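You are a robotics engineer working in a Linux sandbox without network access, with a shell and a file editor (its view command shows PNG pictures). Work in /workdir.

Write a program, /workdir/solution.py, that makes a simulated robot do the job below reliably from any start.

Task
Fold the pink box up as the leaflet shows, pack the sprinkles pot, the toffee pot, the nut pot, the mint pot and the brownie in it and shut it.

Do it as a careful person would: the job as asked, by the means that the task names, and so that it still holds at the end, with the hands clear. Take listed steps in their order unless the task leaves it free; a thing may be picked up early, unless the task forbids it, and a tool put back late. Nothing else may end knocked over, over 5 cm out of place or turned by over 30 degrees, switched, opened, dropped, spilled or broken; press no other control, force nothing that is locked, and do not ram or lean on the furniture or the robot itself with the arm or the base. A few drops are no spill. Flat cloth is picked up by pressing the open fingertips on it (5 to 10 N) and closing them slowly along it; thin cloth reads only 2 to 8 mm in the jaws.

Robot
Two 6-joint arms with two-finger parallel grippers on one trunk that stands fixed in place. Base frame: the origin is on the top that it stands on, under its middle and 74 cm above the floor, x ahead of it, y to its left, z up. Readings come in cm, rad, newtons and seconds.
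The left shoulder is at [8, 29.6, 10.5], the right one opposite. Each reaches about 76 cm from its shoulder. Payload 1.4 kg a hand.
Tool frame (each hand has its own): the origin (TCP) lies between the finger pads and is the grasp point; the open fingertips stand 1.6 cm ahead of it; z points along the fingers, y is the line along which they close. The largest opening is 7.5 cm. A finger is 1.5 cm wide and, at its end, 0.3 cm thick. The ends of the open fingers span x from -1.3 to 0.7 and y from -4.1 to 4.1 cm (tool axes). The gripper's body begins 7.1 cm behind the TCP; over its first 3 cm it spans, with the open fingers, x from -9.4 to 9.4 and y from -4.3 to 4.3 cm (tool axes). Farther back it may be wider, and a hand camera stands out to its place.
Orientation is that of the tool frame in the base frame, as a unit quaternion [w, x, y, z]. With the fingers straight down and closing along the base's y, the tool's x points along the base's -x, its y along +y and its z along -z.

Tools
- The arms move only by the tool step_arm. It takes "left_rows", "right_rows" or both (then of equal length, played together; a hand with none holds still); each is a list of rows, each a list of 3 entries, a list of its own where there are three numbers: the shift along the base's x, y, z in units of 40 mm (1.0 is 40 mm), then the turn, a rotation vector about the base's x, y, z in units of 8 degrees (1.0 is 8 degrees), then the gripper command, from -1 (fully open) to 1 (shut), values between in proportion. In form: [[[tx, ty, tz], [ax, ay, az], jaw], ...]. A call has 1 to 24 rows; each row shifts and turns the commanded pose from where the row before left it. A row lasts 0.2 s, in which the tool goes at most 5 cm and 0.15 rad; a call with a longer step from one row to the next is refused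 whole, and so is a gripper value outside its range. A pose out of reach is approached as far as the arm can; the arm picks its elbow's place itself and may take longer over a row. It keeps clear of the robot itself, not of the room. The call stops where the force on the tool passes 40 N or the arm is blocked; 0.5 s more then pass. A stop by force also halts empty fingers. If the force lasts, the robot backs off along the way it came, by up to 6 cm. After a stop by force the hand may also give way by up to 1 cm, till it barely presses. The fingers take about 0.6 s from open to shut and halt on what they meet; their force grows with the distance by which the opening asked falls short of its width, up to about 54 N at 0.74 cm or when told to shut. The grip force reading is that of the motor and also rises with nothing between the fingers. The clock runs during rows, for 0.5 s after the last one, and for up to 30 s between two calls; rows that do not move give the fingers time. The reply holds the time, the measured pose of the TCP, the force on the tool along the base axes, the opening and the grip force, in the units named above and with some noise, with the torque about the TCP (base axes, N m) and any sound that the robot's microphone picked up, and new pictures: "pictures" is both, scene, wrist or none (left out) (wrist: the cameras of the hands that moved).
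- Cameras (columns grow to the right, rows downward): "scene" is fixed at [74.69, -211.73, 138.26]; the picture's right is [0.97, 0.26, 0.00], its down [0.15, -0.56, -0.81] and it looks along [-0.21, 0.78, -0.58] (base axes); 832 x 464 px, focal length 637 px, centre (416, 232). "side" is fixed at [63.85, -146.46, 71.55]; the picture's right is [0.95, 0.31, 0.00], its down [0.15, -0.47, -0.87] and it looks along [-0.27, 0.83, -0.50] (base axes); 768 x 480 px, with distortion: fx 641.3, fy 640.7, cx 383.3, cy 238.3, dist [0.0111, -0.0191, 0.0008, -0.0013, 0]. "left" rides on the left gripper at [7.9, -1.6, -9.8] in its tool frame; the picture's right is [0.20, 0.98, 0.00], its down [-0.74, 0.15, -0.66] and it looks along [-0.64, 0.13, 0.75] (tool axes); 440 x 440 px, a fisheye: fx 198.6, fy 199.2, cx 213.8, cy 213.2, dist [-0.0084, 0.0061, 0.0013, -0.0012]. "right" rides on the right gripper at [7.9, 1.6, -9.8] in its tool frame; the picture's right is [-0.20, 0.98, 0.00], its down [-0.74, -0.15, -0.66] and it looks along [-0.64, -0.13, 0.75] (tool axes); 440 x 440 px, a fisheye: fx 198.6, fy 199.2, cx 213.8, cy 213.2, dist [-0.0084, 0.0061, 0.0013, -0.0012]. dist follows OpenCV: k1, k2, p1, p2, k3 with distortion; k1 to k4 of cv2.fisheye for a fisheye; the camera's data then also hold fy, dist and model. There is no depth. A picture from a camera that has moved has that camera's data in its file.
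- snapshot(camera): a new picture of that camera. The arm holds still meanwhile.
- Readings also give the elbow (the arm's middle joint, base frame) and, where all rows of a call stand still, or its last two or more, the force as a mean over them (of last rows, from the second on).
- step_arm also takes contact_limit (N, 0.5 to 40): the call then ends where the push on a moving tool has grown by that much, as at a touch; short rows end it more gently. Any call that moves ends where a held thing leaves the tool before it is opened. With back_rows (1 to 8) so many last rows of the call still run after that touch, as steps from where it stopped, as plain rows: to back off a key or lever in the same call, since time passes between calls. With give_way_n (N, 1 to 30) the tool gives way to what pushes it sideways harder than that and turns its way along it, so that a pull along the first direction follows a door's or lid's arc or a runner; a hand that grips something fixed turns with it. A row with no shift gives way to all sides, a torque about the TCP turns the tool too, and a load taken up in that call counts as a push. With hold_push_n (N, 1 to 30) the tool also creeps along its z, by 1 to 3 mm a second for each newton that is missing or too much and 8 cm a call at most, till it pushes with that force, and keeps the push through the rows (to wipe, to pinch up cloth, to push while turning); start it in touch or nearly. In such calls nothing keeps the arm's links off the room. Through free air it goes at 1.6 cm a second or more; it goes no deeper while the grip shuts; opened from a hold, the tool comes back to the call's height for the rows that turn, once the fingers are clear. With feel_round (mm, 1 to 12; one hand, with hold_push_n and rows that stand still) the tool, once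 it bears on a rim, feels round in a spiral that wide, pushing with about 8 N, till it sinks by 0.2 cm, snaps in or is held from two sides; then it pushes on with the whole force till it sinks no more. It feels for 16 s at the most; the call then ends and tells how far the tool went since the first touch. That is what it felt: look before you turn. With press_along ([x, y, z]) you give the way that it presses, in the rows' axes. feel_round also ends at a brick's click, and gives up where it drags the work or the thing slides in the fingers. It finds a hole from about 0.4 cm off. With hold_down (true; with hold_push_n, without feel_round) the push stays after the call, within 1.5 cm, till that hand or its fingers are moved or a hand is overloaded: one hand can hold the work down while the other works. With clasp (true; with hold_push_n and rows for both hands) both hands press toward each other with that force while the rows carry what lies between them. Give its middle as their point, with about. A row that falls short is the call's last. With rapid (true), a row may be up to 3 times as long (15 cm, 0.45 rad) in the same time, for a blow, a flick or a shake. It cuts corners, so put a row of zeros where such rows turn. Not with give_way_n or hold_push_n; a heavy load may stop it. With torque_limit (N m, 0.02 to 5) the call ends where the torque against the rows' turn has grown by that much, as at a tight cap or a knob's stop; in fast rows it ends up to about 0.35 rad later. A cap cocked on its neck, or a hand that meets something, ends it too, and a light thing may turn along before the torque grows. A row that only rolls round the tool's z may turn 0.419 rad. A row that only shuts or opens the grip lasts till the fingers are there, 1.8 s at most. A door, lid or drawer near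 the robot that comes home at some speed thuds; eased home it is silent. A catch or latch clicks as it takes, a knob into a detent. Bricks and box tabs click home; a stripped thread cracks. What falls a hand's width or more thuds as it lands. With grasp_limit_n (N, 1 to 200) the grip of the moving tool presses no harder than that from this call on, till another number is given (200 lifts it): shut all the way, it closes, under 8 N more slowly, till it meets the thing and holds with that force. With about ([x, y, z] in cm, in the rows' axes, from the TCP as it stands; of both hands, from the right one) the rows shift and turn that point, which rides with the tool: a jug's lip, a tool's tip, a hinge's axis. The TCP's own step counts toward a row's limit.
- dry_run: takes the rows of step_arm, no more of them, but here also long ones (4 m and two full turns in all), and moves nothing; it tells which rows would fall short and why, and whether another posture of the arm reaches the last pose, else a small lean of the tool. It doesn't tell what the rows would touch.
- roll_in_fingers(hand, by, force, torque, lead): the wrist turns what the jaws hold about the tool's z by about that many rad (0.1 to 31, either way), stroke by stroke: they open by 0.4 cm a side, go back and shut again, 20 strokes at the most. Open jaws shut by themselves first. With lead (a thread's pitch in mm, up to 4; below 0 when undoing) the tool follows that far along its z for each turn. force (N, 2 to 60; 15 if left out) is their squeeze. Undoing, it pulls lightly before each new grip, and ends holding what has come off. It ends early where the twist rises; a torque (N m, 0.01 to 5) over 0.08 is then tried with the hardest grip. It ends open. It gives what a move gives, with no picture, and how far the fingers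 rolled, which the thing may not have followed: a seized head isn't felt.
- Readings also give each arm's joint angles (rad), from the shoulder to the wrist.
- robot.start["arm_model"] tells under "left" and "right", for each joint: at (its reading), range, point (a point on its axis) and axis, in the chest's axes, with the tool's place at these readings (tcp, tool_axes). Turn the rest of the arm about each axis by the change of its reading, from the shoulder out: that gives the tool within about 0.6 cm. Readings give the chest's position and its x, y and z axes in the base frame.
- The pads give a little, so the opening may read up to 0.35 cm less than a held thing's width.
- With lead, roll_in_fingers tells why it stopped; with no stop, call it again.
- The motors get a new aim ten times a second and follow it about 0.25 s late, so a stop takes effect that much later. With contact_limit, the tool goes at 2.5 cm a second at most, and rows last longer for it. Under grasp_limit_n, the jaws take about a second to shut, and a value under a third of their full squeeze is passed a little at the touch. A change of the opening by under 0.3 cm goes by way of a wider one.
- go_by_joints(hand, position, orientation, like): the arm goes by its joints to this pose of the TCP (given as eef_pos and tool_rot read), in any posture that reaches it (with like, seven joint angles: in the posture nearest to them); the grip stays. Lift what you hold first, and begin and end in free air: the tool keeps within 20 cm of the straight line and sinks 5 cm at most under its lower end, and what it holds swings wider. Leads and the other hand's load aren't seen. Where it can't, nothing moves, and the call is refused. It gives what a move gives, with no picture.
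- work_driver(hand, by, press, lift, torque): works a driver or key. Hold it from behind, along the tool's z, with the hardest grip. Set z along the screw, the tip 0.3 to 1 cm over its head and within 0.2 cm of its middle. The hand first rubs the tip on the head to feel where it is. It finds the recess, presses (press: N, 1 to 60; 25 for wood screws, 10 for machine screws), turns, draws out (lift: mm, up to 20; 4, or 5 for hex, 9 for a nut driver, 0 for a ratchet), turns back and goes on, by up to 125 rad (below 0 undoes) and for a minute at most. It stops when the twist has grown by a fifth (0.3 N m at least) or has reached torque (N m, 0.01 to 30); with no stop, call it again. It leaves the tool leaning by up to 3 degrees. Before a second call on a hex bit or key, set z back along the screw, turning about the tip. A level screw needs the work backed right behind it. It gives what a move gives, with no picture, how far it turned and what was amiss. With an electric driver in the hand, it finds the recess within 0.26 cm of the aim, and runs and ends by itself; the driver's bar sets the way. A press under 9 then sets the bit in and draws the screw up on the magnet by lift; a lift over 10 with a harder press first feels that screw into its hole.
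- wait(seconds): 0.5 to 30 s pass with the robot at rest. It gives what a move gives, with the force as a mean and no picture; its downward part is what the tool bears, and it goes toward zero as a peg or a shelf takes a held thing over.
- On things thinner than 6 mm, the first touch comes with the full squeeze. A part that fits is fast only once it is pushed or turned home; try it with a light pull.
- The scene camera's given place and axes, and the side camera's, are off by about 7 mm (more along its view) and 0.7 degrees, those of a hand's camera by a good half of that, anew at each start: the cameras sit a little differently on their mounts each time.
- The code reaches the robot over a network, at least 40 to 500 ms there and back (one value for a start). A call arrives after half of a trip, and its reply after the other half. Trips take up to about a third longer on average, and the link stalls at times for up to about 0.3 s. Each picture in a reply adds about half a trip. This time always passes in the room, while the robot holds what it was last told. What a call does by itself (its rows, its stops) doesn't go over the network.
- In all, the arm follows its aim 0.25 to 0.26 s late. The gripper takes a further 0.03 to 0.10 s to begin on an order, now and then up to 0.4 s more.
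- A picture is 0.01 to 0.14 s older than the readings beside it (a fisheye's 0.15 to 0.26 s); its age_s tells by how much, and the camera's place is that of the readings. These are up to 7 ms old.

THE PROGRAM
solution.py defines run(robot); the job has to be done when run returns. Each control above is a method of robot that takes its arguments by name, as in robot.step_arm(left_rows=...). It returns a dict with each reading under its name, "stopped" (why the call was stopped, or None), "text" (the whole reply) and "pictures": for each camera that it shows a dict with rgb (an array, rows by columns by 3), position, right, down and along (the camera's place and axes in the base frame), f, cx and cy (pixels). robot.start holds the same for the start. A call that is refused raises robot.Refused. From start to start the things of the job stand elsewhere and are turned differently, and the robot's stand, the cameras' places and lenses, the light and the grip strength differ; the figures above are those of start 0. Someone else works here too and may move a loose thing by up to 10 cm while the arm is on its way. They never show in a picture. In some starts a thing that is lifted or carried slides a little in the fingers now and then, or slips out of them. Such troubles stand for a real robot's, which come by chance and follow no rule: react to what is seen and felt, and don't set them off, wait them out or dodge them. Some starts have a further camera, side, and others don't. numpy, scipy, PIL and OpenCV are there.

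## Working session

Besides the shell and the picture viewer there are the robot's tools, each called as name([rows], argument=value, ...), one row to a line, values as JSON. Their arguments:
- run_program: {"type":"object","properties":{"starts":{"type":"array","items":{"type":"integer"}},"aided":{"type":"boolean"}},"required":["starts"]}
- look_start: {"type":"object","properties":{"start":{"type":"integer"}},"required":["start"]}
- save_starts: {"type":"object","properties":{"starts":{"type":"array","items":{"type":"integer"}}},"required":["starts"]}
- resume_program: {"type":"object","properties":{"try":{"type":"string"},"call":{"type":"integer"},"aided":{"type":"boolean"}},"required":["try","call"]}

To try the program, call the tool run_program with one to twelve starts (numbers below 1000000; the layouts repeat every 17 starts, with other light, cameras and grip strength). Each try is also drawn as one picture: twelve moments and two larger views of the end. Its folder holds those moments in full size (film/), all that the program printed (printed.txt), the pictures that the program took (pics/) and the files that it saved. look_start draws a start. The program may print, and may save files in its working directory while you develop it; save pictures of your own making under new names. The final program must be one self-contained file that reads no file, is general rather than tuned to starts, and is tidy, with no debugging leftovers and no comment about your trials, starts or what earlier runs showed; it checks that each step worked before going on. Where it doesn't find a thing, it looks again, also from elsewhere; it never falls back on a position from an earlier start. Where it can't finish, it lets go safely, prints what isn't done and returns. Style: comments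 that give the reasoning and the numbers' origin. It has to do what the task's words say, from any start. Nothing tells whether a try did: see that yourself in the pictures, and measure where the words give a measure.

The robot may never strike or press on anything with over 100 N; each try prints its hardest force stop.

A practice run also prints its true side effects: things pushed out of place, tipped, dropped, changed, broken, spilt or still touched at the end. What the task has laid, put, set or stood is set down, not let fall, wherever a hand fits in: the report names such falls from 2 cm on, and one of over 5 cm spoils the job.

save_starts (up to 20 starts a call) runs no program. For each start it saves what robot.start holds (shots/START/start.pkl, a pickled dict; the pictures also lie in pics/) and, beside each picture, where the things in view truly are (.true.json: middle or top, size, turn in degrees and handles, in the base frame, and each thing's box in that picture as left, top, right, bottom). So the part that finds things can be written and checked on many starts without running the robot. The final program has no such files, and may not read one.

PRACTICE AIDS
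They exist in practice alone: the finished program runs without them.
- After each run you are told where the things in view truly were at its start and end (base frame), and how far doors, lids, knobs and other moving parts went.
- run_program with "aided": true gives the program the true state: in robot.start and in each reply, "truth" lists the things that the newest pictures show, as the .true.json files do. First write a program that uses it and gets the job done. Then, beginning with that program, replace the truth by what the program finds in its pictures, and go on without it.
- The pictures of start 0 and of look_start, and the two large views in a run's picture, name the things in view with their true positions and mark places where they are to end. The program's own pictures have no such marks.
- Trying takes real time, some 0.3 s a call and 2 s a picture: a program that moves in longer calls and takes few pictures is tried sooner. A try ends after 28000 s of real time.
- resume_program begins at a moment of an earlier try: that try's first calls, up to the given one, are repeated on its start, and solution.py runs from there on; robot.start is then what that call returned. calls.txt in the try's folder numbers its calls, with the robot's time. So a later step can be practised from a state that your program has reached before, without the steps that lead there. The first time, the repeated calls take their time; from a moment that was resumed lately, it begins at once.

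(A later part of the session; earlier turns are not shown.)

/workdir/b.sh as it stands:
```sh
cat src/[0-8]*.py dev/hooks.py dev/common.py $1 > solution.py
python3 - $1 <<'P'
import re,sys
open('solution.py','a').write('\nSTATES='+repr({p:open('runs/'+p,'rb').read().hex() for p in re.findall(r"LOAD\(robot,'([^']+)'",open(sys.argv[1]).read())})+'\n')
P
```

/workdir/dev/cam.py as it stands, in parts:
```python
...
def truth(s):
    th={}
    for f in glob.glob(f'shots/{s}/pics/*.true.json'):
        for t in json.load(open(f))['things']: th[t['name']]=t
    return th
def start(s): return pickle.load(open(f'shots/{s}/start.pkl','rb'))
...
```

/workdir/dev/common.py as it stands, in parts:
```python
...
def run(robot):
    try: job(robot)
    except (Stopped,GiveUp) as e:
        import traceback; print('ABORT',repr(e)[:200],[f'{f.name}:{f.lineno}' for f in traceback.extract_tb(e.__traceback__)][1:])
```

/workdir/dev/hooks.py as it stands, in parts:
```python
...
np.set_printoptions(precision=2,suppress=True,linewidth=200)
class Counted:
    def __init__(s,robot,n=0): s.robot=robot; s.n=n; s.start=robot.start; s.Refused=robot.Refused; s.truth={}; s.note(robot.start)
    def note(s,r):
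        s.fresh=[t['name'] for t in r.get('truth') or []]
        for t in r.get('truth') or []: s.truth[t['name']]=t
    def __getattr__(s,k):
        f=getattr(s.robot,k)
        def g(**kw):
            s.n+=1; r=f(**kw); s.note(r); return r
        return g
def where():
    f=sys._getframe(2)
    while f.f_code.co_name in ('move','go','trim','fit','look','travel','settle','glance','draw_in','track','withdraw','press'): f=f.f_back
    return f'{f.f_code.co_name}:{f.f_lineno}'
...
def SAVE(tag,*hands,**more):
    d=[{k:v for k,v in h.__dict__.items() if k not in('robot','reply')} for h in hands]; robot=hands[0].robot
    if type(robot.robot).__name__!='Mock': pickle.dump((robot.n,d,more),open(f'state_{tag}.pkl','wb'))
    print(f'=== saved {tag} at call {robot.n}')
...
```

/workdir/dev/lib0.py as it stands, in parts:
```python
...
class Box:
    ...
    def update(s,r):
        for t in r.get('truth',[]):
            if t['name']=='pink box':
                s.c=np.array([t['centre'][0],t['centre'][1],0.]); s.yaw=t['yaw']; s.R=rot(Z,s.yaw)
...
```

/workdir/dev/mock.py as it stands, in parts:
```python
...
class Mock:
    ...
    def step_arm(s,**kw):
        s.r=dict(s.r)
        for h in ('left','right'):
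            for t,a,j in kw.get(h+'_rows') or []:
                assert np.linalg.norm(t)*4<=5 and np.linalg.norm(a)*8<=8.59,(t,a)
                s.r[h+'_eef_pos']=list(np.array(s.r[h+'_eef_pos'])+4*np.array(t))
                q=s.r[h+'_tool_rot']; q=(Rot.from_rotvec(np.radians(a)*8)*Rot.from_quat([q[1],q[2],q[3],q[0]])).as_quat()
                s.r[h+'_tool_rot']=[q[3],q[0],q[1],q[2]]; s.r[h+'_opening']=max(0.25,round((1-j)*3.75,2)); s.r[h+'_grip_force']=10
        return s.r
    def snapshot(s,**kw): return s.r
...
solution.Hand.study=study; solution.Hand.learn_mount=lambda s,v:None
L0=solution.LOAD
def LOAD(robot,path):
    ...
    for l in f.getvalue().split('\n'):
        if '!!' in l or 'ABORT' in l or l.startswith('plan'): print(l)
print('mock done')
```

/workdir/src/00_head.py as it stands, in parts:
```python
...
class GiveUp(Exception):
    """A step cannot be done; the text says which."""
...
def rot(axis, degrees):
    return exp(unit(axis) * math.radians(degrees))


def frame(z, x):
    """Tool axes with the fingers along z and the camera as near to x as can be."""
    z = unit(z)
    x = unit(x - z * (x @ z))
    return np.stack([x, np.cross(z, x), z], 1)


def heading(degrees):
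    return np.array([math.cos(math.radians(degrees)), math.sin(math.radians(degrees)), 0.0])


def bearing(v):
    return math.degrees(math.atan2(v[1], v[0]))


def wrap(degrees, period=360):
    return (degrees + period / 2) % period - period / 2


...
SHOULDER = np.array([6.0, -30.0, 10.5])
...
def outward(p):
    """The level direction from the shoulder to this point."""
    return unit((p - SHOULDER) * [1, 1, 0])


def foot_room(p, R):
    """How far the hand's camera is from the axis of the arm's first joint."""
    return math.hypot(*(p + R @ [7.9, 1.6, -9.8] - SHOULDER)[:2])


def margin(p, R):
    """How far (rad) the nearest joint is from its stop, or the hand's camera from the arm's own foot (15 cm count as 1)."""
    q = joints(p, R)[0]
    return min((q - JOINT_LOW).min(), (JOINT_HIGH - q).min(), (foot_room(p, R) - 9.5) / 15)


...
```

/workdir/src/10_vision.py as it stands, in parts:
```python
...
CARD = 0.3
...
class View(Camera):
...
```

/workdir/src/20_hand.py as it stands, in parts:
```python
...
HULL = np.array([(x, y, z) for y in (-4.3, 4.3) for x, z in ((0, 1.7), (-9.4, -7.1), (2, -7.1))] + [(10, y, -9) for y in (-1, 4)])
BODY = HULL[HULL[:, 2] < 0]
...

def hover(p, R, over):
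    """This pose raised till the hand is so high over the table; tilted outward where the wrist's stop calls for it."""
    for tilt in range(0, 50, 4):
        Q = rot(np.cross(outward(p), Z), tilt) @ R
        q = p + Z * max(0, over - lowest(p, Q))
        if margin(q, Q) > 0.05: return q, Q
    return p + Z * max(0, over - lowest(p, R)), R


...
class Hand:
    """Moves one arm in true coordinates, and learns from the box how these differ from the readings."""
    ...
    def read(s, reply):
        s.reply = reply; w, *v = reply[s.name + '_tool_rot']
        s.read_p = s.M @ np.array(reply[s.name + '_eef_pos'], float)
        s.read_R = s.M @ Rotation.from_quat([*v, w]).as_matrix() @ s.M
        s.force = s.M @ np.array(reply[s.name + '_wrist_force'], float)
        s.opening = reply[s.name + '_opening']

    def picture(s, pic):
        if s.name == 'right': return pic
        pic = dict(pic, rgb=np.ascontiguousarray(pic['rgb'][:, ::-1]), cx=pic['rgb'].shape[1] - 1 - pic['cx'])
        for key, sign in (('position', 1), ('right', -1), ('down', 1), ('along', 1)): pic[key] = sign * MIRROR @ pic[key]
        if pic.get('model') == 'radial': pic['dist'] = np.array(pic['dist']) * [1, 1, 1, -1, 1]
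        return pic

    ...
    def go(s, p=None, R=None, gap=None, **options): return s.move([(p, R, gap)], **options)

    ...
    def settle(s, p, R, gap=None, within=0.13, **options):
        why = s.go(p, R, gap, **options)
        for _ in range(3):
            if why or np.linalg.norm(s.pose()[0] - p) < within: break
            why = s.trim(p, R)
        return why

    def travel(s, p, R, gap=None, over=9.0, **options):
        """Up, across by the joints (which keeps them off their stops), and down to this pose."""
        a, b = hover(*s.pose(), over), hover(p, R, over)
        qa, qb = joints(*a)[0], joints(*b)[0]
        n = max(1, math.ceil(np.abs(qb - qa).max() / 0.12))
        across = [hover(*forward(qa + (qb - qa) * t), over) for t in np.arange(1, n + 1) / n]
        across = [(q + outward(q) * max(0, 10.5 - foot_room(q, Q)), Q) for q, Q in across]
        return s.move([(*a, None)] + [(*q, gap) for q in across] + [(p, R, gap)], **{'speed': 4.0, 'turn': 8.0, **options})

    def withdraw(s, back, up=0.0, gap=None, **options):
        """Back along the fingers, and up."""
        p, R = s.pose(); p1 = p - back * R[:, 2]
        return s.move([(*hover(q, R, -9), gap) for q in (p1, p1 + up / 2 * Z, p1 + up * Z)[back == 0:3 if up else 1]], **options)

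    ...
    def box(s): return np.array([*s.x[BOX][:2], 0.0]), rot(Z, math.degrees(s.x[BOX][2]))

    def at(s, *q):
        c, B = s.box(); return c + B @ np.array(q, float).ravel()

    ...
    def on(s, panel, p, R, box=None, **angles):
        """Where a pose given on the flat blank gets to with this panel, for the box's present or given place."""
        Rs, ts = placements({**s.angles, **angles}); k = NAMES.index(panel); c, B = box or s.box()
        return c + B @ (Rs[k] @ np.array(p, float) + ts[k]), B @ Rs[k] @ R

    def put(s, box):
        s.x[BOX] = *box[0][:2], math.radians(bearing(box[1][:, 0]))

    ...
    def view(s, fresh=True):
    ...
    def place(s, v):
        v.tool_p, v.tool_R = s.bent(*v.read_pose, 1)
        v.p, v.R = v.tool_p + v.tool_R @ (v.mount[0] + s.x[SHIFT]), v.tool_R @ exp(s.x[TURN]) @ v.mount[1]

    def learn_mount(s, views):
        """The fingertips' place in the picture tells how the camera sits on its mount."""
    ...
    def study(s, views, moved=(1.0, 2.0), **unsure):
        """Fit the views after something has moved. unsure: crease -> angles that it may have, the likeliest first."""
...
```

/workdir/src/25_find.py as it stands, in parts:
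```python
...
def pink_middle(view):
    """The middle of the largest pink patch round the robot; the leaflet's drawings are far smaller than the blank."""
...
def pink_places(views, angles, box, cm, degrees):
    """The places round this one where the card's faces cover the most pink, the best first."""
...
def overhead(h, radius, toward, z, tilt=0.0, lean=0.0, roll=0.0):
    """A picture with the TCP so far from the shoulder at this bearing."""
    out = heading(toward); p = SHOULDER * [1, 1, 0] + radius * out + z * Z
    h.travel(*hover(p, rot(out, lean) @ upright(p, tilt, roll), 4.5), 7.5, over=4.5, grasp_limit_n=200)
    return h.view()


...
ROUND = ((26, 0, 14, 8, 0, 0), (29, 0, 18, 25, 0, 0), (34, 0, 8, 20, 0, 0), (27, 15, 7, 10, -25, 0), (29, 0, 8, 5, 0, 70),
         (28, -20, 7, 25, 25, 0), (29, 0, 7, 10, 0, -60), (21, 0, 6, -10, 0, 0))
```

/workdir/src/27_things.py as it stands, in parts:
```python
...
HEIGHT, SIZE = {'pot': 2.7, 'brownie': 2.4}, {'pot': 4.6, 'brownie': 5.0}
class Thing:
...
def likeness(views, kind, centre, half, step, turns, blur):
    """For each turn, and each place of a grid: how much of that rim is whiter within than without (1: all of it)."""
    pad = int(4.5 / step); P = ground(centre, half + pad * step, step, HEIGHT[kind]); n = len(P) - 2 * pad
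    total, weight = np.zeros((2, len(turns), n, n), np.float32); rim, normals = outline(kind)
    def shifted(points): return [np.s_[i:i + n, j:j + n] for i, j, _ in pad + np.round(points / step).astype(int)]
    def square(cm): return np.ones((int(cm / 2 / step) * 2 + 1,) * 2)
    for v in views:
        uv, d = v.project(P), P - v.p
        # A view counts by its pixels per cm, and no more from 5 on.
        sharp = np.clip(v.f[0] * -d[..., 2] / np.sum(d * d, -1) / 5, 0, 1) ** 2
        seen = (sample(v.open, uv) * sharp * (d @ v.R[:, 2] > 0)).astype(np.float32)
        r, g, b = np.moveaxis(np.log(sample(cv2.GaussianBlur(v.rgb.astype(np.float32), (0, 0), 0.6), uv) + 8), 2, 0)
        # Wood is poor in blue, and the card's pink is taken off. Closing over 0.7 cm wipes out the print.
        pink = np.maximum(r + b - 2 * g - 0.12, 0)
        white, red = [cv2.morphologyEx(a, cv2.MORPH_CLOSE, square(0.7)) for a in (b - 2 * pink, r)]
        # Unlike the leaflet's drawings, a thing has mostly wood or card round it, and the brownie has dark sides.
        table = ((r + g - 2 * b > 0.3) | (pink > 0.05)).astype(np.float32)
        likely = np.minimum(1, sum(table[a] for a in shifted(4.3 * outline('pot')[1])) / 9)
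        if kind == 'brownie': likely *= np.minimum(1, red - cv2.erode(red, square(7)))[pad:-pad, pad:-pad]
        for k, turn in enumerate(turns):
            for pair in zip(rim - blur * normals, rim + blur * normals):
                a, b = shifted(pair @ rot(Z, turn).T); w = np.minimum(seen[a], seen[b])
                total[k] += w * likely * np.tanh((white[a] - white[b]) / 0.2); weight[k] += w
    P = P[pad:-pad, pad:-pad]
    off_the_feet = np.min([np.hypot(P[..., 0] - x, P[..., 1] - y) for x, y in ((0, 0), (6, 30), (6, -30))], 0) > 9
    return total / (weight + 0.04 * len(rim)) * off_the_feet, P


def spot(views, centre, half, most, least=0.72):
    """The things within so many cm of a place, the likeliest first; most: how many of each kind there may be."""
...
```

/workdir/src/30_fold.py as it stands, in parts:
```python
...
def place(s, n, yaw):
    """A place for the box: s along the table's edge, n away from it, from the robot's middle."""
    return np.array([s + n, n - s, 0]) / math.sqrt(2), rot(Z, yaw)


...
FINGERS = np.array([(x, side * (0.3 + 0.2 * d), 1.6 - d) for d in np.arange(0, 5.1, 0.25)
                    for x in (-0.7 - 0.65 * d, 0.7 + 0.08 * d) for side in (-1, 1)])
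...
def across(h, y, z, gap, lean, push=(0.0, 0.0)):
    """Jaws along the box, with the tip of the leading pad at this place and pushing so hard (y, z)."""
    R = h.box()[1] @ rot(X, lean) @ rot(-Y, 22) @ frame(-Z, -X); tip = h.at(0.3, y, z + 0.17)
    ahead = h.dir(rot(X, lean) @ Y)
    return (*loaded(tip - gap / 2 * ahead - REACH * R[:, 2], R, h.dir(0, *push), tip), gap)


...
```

View /tmp/a.png

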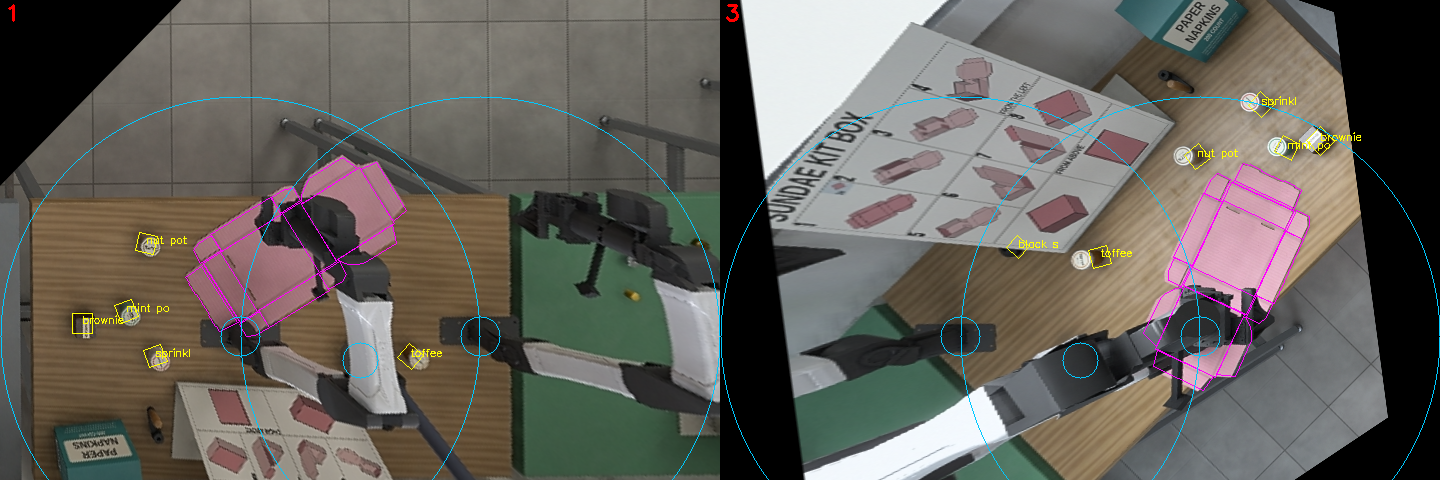

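View /tmp/b.png

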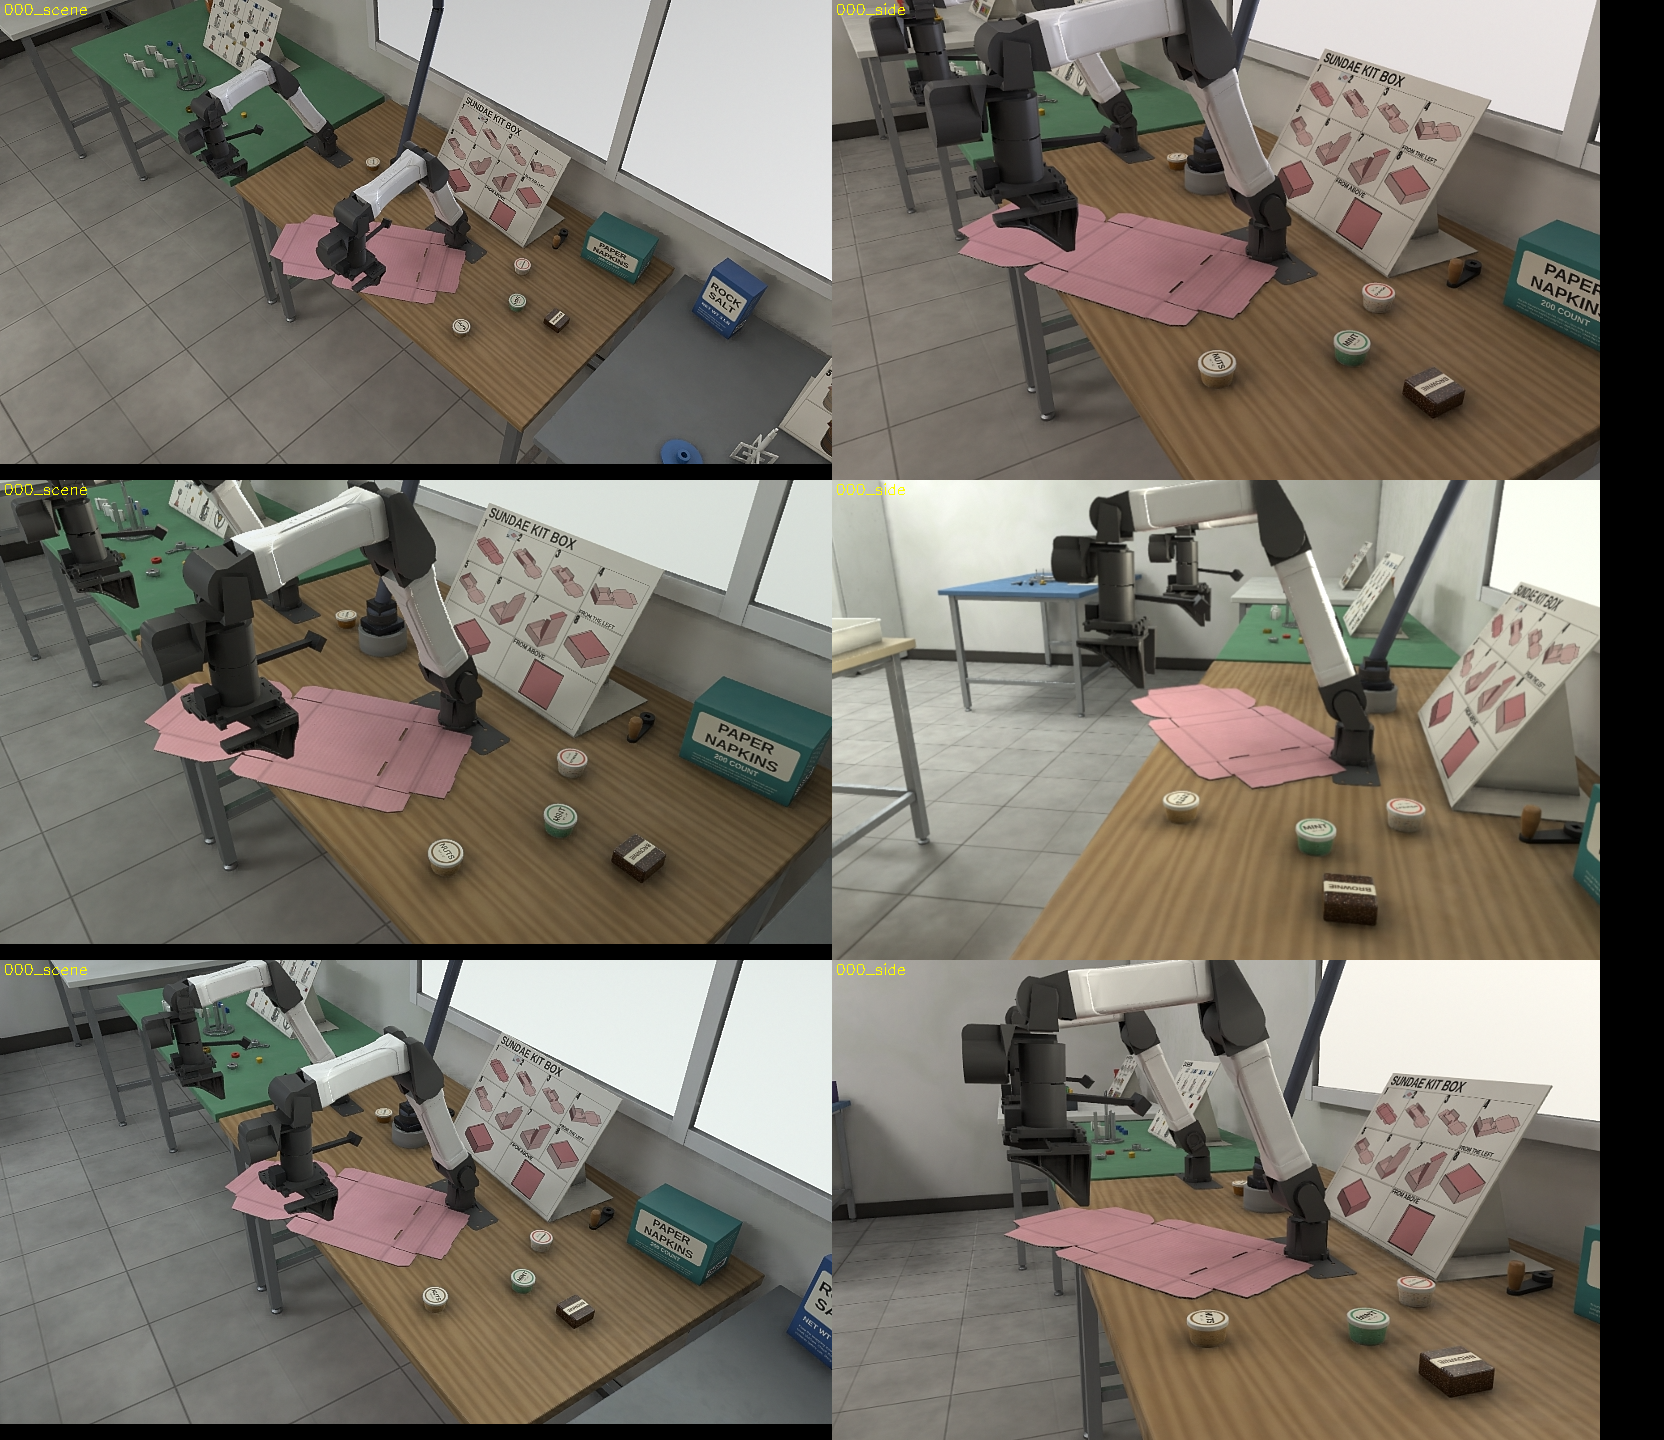

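```bash
cd /workdir; python3 - <<'E'
s=open('src/27_things.py').read()
s=s.replace("red - cv2.erode(red, square(7))","red - cv2.erode(np.where(seen > 0, red, 9), square(7))")
s=s.replace("""    off_the_feet = np.min([np.hypot(P[..., 0] - x, P[..., 1] - y) for x, y in ((0, 0), (6, 30), (6, -30))], 0) > 9
    return total / (weight + 0.04 * len(rim)) * off_the_feet, P
""","""    off_the_feet = np.min([np.hypot(P[..., 0] - x, P[..., 1] - y) for x, y in ((0, 0), (6, 30), (6, -30))], 0) > 9
    return total / (weight + 0.04 * len(rim)) * off_the_feet * (off_leaflet(P) > 0.3), P
""")
open('src/27_things.py','w').write(s)
s=open('src/20_hand.py').read()
s=s.replace('''def hover(p, R, over):''','''def table(s, n):
    """A point so far along the table's edge, and away from it, from the robot's middle."""
    return np.array([s + n, n - s, 0]) / math.sqrt(2)


def off_leaflet(P):
    """How far points are from the room that the leaflet may take: it stands 44 cm wide and 27 high along the wall, leaning back by 27 degrees."""
    s, n, z = P @ table(1, 0), P @ table(0, 1), P[..., 2]
    return np.max([17.5 - s, s - 62, z - 27, 0.89 * (16.5 + 0.085 * (s - 18) + 0.5 * z - n)], 0)


def hover(p, R, over):''')
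s=s.replace('''        across = [(q + outward(q) * max(0, 10.5 - foot_room(q, Q)), Q) for q, Q in across]
''','''        across = [(q + outward(q) * max(0, 10.5 - foot_room(q, Q)), Q) for q, Q in across]
        for q, Q in across[:-1]:
            while off_leaflet((q + HULL @ Q.T) @ s.M).min() < 4 and foot_room(q, Q) > 12: q -= outward(q)
''')
open('src/20_hand.py','w').write(s)
s=open('src/30_fold.py').read()
s=s.replace('''    """A place for the box: s along the table's edge, n away from it, from the robot's middle."""
    return np.array([s + n, n - s, 0]) / math.sqrt(2), rot(Z, yaw)''','''    return table(s, n), rot(Z, yaw)''')
open('src/30_fold.py','w').write(s)
E
cat > src/35_pick.py <<'E'

# ---------------------------------------------------------------- moving the things
KIT = {'pot': 4, 'brownie': 1}
# Radius, bearing, height and tilt of the views that cover the table.
SURVEY = ((40, -42, 14, 22), (40, -20, 14, 22), (34, -2, 14, 16), (24, 25, 14, 5), (24, 62, 14, 5))
# The box sweeps neither of these strips, left and right of the leaflet.
PARKING = [table(*q) for q in ((66, 15.5), (72, 12), (11, 20), (4, 21), (-3, 22))]
SQUEEZE = {'pot': 12, 'brownie': 8}


def aside(p):
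    s, n = p @ table(1, 0), p @ table(0, 1)
    return np.linalg.norm((p - SHOULDER)[:2]) < 57 and (s < 13 and n > 18.5 or s > 65 and n > 11)


def survey(h):
    views = [overhead(h, *q) for q in SURVEY]
    things = spot(views, (35, -30), 56, KIT); print('   survey', things)
    return things


def jaws(camera, pitch):
    """Fingers down and the camera toward this bearing; then the tips swung away from it."""
    return rot(np.cross(Z, heading(camera)), pitch) @ frame(-Z, heading(camera))


def holding(thing, R, floor=0.0):
    """The TCP's place when the pads, 1.1 cm from their tips, lie just under the thing's top."""
    return thing.p + Z * (floor + HEIGHT[thing.kind] - 0.65) - 0.5 * R[:, 2]


def off_thing(P, thing):
    """How far points are from a thing, beside it or over it."""
    d = (P - thing.p) @ rot(Z, thing.turn)
    beside = np.hypot(d[:, 0], d[:, 1]) if thing.kind == 'pot' else np.abs(d[:, :2]).max(1)
    return np.maximum(beside - SIZE[thing.kind] / 2, d[:, 2] - HEIGHT[thing.kind] - CARD)


def best_jaws(thing, pitch, gap, obstacles, floor=0.0):
    """The way to stand the jaws round a thing that leaves the most room (1: enough), and that room."""
    home = bearing(SHOULDER - thing.p)
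    rolls = range(-100, 101, 10) if thing.kind == 'pot' else wrap(thing.turn - home, 90) + np.array([-90, 0, 90])
    points = np.vstack([FINGERS + np.sign(FINGERS * Y) * gap / 2, BODY])
    def room(roll):
        R = jaws(home + roll, pitch); p = holding(thing, R, floor); P = p + points @ R.T
        free = min([off_leaflet(P).min() / 2, (p + BODY @ R.T)[:, 2].min()] + [off(P).min() for off in obstacles])
        return min(1, free / 0.8, margin(p, R) / 0.1) - 0.001 * abs(roll) - 0.004 * abs(pitch - 15), R
    return max(map(room, rolls), key=lambda r: r[0])


def refind(h, thing, others):
    """Look at a thing from close by; someone may have moved it. Returns whether it is in the picture."""
    found = spot([h.view()], thing.p, 13, KIT)
    found = [t for t in found if all(np.linalg.norm(t.p - o.p) > 3 for o in others)]
    print('   refind', thing, found)
    if not found: return False
    thing.__dict__.update(min(found, key=lambda t: np.linalg.norm(t.p - thing.p) + 5 * (t.kind != thing.kind)).__dict__)
    return True


def move_thing(h, thing, others, goal, turn=None, floor=0.0, over=4.8, walls=()):
    """Pick a thing up and set it down at the goal."""
    obstacles = [lambda P, o=o: off_thing(P, o) for o in others]
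    def plan():
        there = Thing('pot' if turn is None else thing.kind, goal, turn or 0.0)
        ways = [(best_jaws(thing, pitch, wide, obstacles), best_jaws(there, pitch, SIZE[thing.kind] + 1, obstacles + list(walls), floor))
                for pitch in range(0, 55, 5)]
        (a, R), (b, Q) = max(ways, key=lambda w: min(w[0][0], w[1][0]) + 0.1 * (w[0][0] + w[1][0])); print('   room', round(a, 2), round(b, 2))
        return R, Q
    for _ in range(4):
        wide, was = SIZE[thing.kind] + 2.2, thing.p
        R, Q = plan(); h.travel(*hover(holding(thing, R), R, 4.0), 7.5, over=over, grasp_limit_n=200)
        if not refind(h, thing, others): return False
        if np.linalg.norm(thing.p - was) < 1.5: break
    R, Q = plan(); p = holding(thing, R)
    h.settle(*hover(p, R, 3.0), wide, within=0.2); h.go(p, R, speed=1.2, trimmed=True)
    h.go(None, None, 0, rest=2, grasp_limit_n=SQUEEZE[thing.kind], trimmed=True)
    if abs(h.opening - SIZE[thing.kind]) > 0.9:
        h.go(None, None, 7.5, grasp_limit_n=200); h.withdraw(0, 4)
        return False
    thing.p, thing.turn = goal, thing.turn + bearing(Q[:, 0]) - bearing(R[:, 0]); p = holding(thing, Q, floor)
    h.travel(*hover(p, Q, over), over=over); h.settle(*hover(p, Q, over), within=0.2)
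    h.go(p + 0.1 * Z, Q, speed=1.2, rest=1, trimmed=True)
    h.go(None, None, SIZE[thing.kind] + 1, rest=1, grasp_limit_n=200, trimmed=True); h.go(*hover(p, Q, over), speed=2, trimmed=True)
    return True


def park(h, things):
    """Clear the table where the box is going to be worked."""
    for _ in range(9):
        todo = sorted((t for t in things if not aside(t.p)), key=lambda t: np.linalg.norm(t.p - SHOULDER))
        if not todo: return
        thing = todo[0]; others = [t for t in things if t is not thing]
        free = [p for p in PARKING if all(np.linalg.norm(p - o.p) > 6.3 for o in others)]
        if not move_thing(h, thing, others, min(free, key=lambda p: np.linalg.norm(p - thing.p))): things[:] = survey(h)
    raise GiveUp('the things cannot be set aside')
E
cat > src/26_start.py <<'E'

def find_blank(robot):
    """Find the blank in the scene camera's picture, then in the hand's; it is also the pattern that the arm is calibrated on."""
    scene = robot.start['pictures']['scene']; middle = pink_middle(View(scene))
    h = Hand(robot, 'right' if middle[1] < 0 else 'left'); far = View(h.picture(scene))
    h.put(pink_places([far], {}, (h.M @ middle - 8 * Y, np.eye(3)), 12, 180)[0])
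    toward = float(np.clip(bearing(h.at(0, -6, 0) - SHOULDER), -45, 15))
    views = [overhead(h, r, toward + b, *rest) for r, b, *rest in ROUND[:2]]
    h.learn_mount(views)
    for v in views: h.place(v)
    h.put(pink_places(views + [far], {}, h.box(), 9, 180)[0]); h.study(views, (1, 0))
    for r, b, *rest in ROUND[2:]:
        views.append(overhead(h, r, toward + b, *rest)); h.study(views[-1:], (0, 0))
    h.learn_mount(views)
    return h
E
cat > dev/e4.py <<'E'
def job(robot):
    robot=Counted(robot); h=find_blank(robot); g=Hand(robot,'left' if h.name=='right' else 'right')
    things=survey(h); park(h,things); print(things)
    SAVE('a',h,g,things=things)
    print('TRUE',[(n[:3],round(.707*(t['centre'][0]-t['centre'][1]),1),round(.707*(t['centre'][0]+t['centre'][1]),1),t['tilt']) for n,t in robot.truth.items() if n.endswith(' pot') or n=='brownie'])
E
cat dev/common.py | head -3; cat p.sh; sed -n 1,200p dev/mock.py | head -5
```

```text
def down(h,pitch=0,lean=0,roll=0):
    """fingers down, camera toward the lid; pitch: tips away from the lid; lean: tips toward box +x"""
    return rot(h.dir(0,-1,0),lean)@rot(h.dir(-1,0,0),pitch)@frame(-Z,h.dir(Y))@rot(Z,roll)
d=$(ls -td runs/* | head -1); echo $d; date +%T; cut -c1-${1:-220} $d/printed.txt
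import sys,copy; sys.path.insert(0,'dev'); sys.path.insert(0,'.')
import numpy as np, cam
from scipy.spatial.transform import Rotation as Rot
import io,contextlib,solution
class Mock:
```

```bash
cd /workdir; python3 - <<'E'
s=open('dev/hooks.py').read()
s=s.replace("class Counted:","""import builtins
def print(*a,**k):
    if 'MOCK' in globals(): builtins.print(*a,**k)
    else:
        with open('log.txt','a') as f: builtins.print(*a,file=f,**k)
class Counted:""",1)
open('dev/hooks.py','w').write(s)
s=open('dev/mock.py').read()
s=s.replace("s.r[h+'_grip_force']=10","s.r[h+'_grip_force']=10\n                if j==1 and kw.get('grasp_limit_n') in (8,12): s.r[h+'_opening']=4.7")
s=s.replace("L0=solution.LOAD","""solution.MOCK=1
THINGS=[solution.Thing('pot' if n.endswith('pot') else n,np.array(t['centre']),t['yaw'],1) for n,t in cam.truth(int(sys.argv[1])).items() if n.endswith(' pot') or n=='brownie']
solution.spot=lambda views,c,half,most,**k:[t for t in THINGS if np.abs(t.p[:2]-np.array(c)[:2]).max()<half]
solution.pink_places=lambda views,a,box,cm,deg:[(np.array([*T['centre'][:2],0]),solution.rot(solution.Z,T['yaw']))] if not a else [box]
T=cam.truth(int(sys.argv[1]))['pink box']
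L0=solution.LOAD""")
s=s.replace("l.startswith('plan')","l.startswith(('plan','   room'))")
open('dev/mock.py','w').write(s)
s=open('dev/common.py').read()
s=s.replace("import traceback; print(","import traceback; builtins.print('ABORT',repr(e)[:200]); print(")
open('dev/common.py','w').write(s)
E
sed -i 's#printed.txt#log.txt#; s#d=$(ls -td runs/\* | head -1)#d=${D:-$(ls -td runs/* | head -1)}#' p.sh; sh b.sh dev/e4.py; for s in 0 2 3 4 39 6 9 10 12 13 16; do echo == $s; python3 dev/mock.py $s | paste -sd' ' | sed 's/  */ /g' | cut -c1-700; done
```

```text
== 0
 room 0.85 0.98 !! leaflet 2.4 right move_thing:1144 room 0.85 0.98 !! leaflet 2.2 right move_thing:1148 !! leaflet 1.6 right move_thing:1148 !! leaflet 1.6 right move_thing:1149 !! leaflet 1.2 right move_thing:1154 !! leaflet 3.0 right move_thing:1154 !! leaflet 2.9 right move_thing:1155 !! leaflet 2.9 right move_thing:1156 !! leaflet 3.0 right move_thing:1156 room 1.0 0.97 !! leaflet 0.6 right move_thing:1144 room 1.0 0.97 !! leaflet 2.9 right move_thing:1148 !! leaflet 2.9 right move_thing:1149 room 1.0 1.0 room 1.0 1.0 !! leaflet 2.8 right move_thing:1154 room 0.91 0.96 !! leaflet 3.0 right move_thing:1144 room 0.91 0.96 room 0.98 0.98 room 0.98 0.98 !! leaflet 1.1 right move_thing:1154 
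== 2
 room 0.98 0.98 room 0.98 0.98 room 0.97 0.99 room 0.97 0.99 !! leaflet 2.5 right move_thing:1155 !! leaflet 2.6 right move_thing:1156 room 0.95 1.0 room 0.95 1.0 !! leaflet 2.8 right move_thing:1154 room 0.9 0.88 !! leaflet 1.7 right move_thing:1144 room 0.9 0.88 !! leaflet 1.4 right move_thing:1154 mock done
== 3
 room 0.79 0.98 !! leaflet 2.8 right move_thing:1144 room 0.79 0.98 !! leaflet 2.3 right move_thing:1148 !! leaflet 1.3 right move_thing:1148 !! leaflet 1.3 right move_thing:1149 !! leaflet 1.0 right move_thing:1154 !! leaflet 3.0 right move_thing:1154 !! leaflet 2.9 right move_thing:1155 !! leaflet 2.9 right move_thing:1156 !! leaflet 3.0 right move_thing:1156 room 0.99 1.0 !! leaflet 0.6 right move_thing:1144 room 0.99 1.0 !! leaflet 2.9 right move_thing:1148 !! leaflet 1.9 right move_thing:1148 !! leaflet 1.9 right move_thing:1149 !! leaflet 2.2 right move_thing:1155 !! leaflet 2.2 right move_thing:1156 room 1.0 1.0 room 1.0 1.0 !! leaflet 2.8 right move_thing:1154 room 0.95 0.96 !! leafl
== 4
 room 1.0 1.0 !! leaflet 2.3 right move_thing:1144 room 1.0 1.0 !! leaflet 2.3 right move_thing:1148 !! leaflet 2.3 right move_thing:1148 !! leaflet 2.3 right move_thing:1149 !! leaflet 1.8 right move_thing:1154 !! leaflet 2.9 right move_thing:1154 !! leaflet 2.6 right move_thing:1155 !! leaflet 2.7 right move_thing:1156 !! leaflet 2.9 right move_thing:1156 room 0.98 0.98 !! leaflet 0.5 right move_thing:1144 room 0.98 0.98 room 1.0 0.99 room 1.0 0.99 !! leaflet 2.5 right move_thing:1155 !! leaflet 2.6 right move_thing:1156 room 0.36 0.98 !! leaflet 2.9 right move_thing:1144 room 0.36 0.98 !! leaflet 2.5 right move_thing:1148 !! leaflet 1.3 right move_thing:1148 !! leaflet 1.4 right move_thin
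== 39
 room 0.98 0.98 room 0.98 0.98 room 0.96 1.0 !! leaflet 1.9 right move_thing:1144 room 0.96 1.0 !! leaflet 1.9 right move_thing:1148 !! leaflet 1.9 right move_thing:1148 !! leaflet 1.9 right move_thing:1149 !! leaflet 1.5 right move_thing:1154 !! leaflet 2.9 right move_thing:1154 !! leaflet 2.6 right move_thing:1155 !! leaflet 2.7 right move_thing:1156 !! leaflet 2.9 right move_thing:1156 room 0.97 1.0 !! leaflet 0.5 right move_thing:1144 room 0.97 1.0 !! leaflet 2.7 right move_thing:1154 room -0.17 0.98 !! leaflet 1.8 right move_thing:1144 room -0.17 0.98 !! leaflet 1.3 right move_thing:1148 !! leaflet 0.3 right move_thing:1148 !! leaflet 0.3 right move_thing:1149 !! leaflet 1.1 right move_
== 6
 room 0.83 0.89 !! leaflet 2.3 right move_thing:1144 room 0.83 0.89 !! leaflet 2.0 right move_thing:1148 !! leaflet 2.0 right move_thing:1148 !! leaflet 2.0 right move_thing:1149 !! leaflet 1.3 right move_thing:1154 !! leaflet 2.8 right move_thing:1154 !! leaflet 2.8 right move_thing:1155 !! leaflet 2.9 right move_thing:1156 !! leaflet 2.8 right move_thing:1156 room 0.99 1.0 !! leaflet 0.6 right move_thing:1144 room 0.99 1.0 !! leaflet 2.9 right move_thing:1154 room 0.94 0.93 !! leaflet 3.0 right move_thing:1144 room 0.94 0.93
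== 9
 room 0.96 1.0 room 0.96 1.0 !! leaflet 2.7 right move_thing:1148 !! leaflet 2.7 right move_thing:1149 !! leaflet 1.7 right move_thing:1154 !! leaflet 2.9 right move_thing:1154 !! leaflet 2.6 right move_thing:1155 !! leaflet 2.7 right move_thing:1156 !! leaflet 2.9 right move_thing:1156 room 1.0 1.0 !! leaflet 0.5 right move_thing:1144 room 1.0 1.0 !! leaflet 2.2 right move_thing:1155 !! leaflet 2.2 right move_thing:1156 room 0.98 0.97 room 0.98 0.97 room 1.0 1.0 room 1.0 1.0 !! leaflet 2.7 right move_thing:1154 room 0.9 0.88 !! leaflet 1.1 right move_thing:1144 room 0.9 0.88 mock done
== 10
 room 0.97 1.0 room 0.97 1.0 !! leaflet 2.1 right move_thing:1148 !! leaflet 2.1 right move_thing:1149 !! leaflet 1.7 right move_thing:1154 !! leaflet 2.9 right move_thing:1154 !! leaflet 2.6 right move_thing:1155 !! leaflet 2.7 right move_thing:1156 !! leaflet 2.9 right move_thing:1156 room 1.0 1.0 !! leaflet 0.5 right move_thing:1144 room 1.0 1.0 !! leaflet 2.9 right move_thing:1154 room 1.0 1.0 !! leaflet 2.9 right move_thing:1144 room 1.0 1.0 !! leaflet 1.1 right move_thing:1154
== 12
 room 1.0 1.0 room 1.0 1.0 !! leaflet 2.0 right move_thing:1154 !! leaflet 2.9 right move_thing:1154 !! leaflet 2.6 right move_thing:1155 !! leaflet 2.7 right move_thing:1156 !! leaflet 2.9 right move_thing:1156 room -0.03 0.98 !! leaflet 0.6 right move_thing:1144 room -0.03 0.98 !! leaflet 1.4 right move_thing:1148 !! leaflet 0.3 right move_thing:1148 !! leaflet 0.3 right move_thing:1149 !! leaflet 1.3 right move_thing:1154 room 1.0 1.0 room 1.0 1.0 !! leaflet 0.8 right move_thing:1154 mock done
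== 13
 room 1.0 1.0 room 1.0 1.0 !! leaflet 2.1 right move_thing:1154 !! leaflet 2.9 right move_thing:1154 !! leaflet 2.6 right move_thing:1155 !! leaflet 2.7 right move_thing:1156 !! leaflet 2.9 right move_thing:1156 room 0.98 1.0 !! leaflet 0.4 right move_thing:1144 room 0.98 1.0 !! leaflet 2.2 right move_thing:1148 !! leaflet 2.2 right move_thing:1149 !! leaflet 2.2 right move_thing:1155 !! leaflet 2.2 right move_thing:1156 room 0.97 0.96 room 0.97 0.96 room 0.96 0.96 room 0.96 0.96 !! leaflet 1.7 right move_thing:1154 room 0.92 0.91 !! leaflet 2.9 right move_thing:1144 room 0.92 0.91 !! leaflet 3.0 right move_thing:1154 mock done
== 16
 room 0.79 0.98 !! leaflet 2.8 right move_thing:1144 room 0.79 0.98 !! leaflet 2.3 right move_thing:1148 !! leaflet 1.3 right move_thing:1148 !! leaflet 1.4 right move_thing:1149 !! leaflet 0.7 right move_thing:1154 !! leaflet 3.0 right move_thing:1154 !! leaflet 2.9 right move_thing:1155 !! leaflet 2.9 right move_thing:1156 !! leaflet 3.0 right move_thing:1156 room 0.98 1.0 !! leaflet 0.6 right move_thing:1144 room 0.98 1.0 !! leaflet 2.1 right move_thing:1148 !! leaflet 2.1 right move_thing:1149 !! leaflet 2.8 right move_thing:1154 room 1.0 1.0 !! leaflet 2.8 right move_thing:1144 room 1.0 1.0 !! leaflet 0.7 right move_thing:1154Traceback (most recent call last):
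  File "/workdir/dev/mock.py", line 43, in <module>
    with contextlib.redirect_stdout(f): solution.run(Mock(int(sys.argv[1]),list(map(float,sys.argv[2:])) or None))
                                        ~~~~~~~~~~~~^^^^^^^^^^^^^^^^^^^^^^^^^^^^^^^^^^^^^^^^^^^^^^^^^^^^^^^^^^^^^^
  File "/workdir/solution.py", line 1314, in run
    try: job(robot)
         ~~~^^^^^^^
  File "/workdir/solution.py", line 1319, in job
    things=survey(h); park(h,things); print(things)
                      ~~~~^^^^^^^^^^
  File "/workdir/solution.py", line 1167, in park
    if not move_thing(h, thing, others, min(free, key=lambda p: np.linalg.norm(p - thing.p))): things[:] = survey(h)
                                        ~~~^^^^^^^^^^^^^^^^^^^^^^^^^^^^^^^^^^^^^^^^^^^^^^^^^
ValueError: min() iterable argument is empty
Traceback (most recent call last):
  File "/workdir/dev/mock.py", line 43, in <module>
    with contextlib.redirect_stdout(f): solution.run(Mock(int(sys.argv[1]),list(map(float,sys.argv[2:])) or None))
                                        ~~~~~~~~~~~~^^^^^^^^^^^^^^^^^^^^^^^^^^^^^^^^^^^^^^^^^^^^^^^^^^^^^^^^^^^^^^
  File "/workdir/solution.py", line 1314, in run
    try: job(robot)
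         ~~~^^^^^^^
  File "/workdir/solution.py", line 1319, in job
    things=survey(h); park(h,things); print(things)
                      ~~~~^^^^^^^^^^
  File "/workdir/solution.py", line 1167, in park
    if not move_thing(h, thing, others, min(free, key=lambda p: np.linalg.norm(p - thing.p))): things[:] = survey(h)
                                        ~~~^^^^^^^^^^^^^^^^^^^^^^^^^^^^^^^^^^^^^^^^^^^^^^^^^
ValueError: min() iterable argument is empty
Traceback (most recent call last):
  File "/workdir/dev/mock.py", line 43, in <module>
    with contextlib.redirect_stdout(f): solution.run(Mock(int(sys.argv[1]),list(map(float,sys.argv[2:])) or None))
                                        ~~~~~~~~~~~~^^^^^^^^^^^^^^^^^^^^^^^^^^^^^^^^^^^^^^^^^^^^^^^^^^^^^^^^^^^^^^
  File "/workdir/solution.py", line 1314, in run
    try: job(robot)
         ~~~^^^^^^^
  File "/workdir/solution.py", line 1319, in job
    things=survey(h); park(h,things); print(things)
                      ~~~~^^^^^^^^^^
  File "/workdir/solution.py", line 1167, in park
    if not move_thing(h, thing, others, min(free, key=lambda p: np.linalg.norm(p - thing.p))): things[:] = survey(h)
                                        ~~~^^^^^^^^^^^^^^^^^^^^^^^^^^^^^^^^^^^^^^^^^^^^^^^^^
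ValueError: min() iterable argument is empty
```

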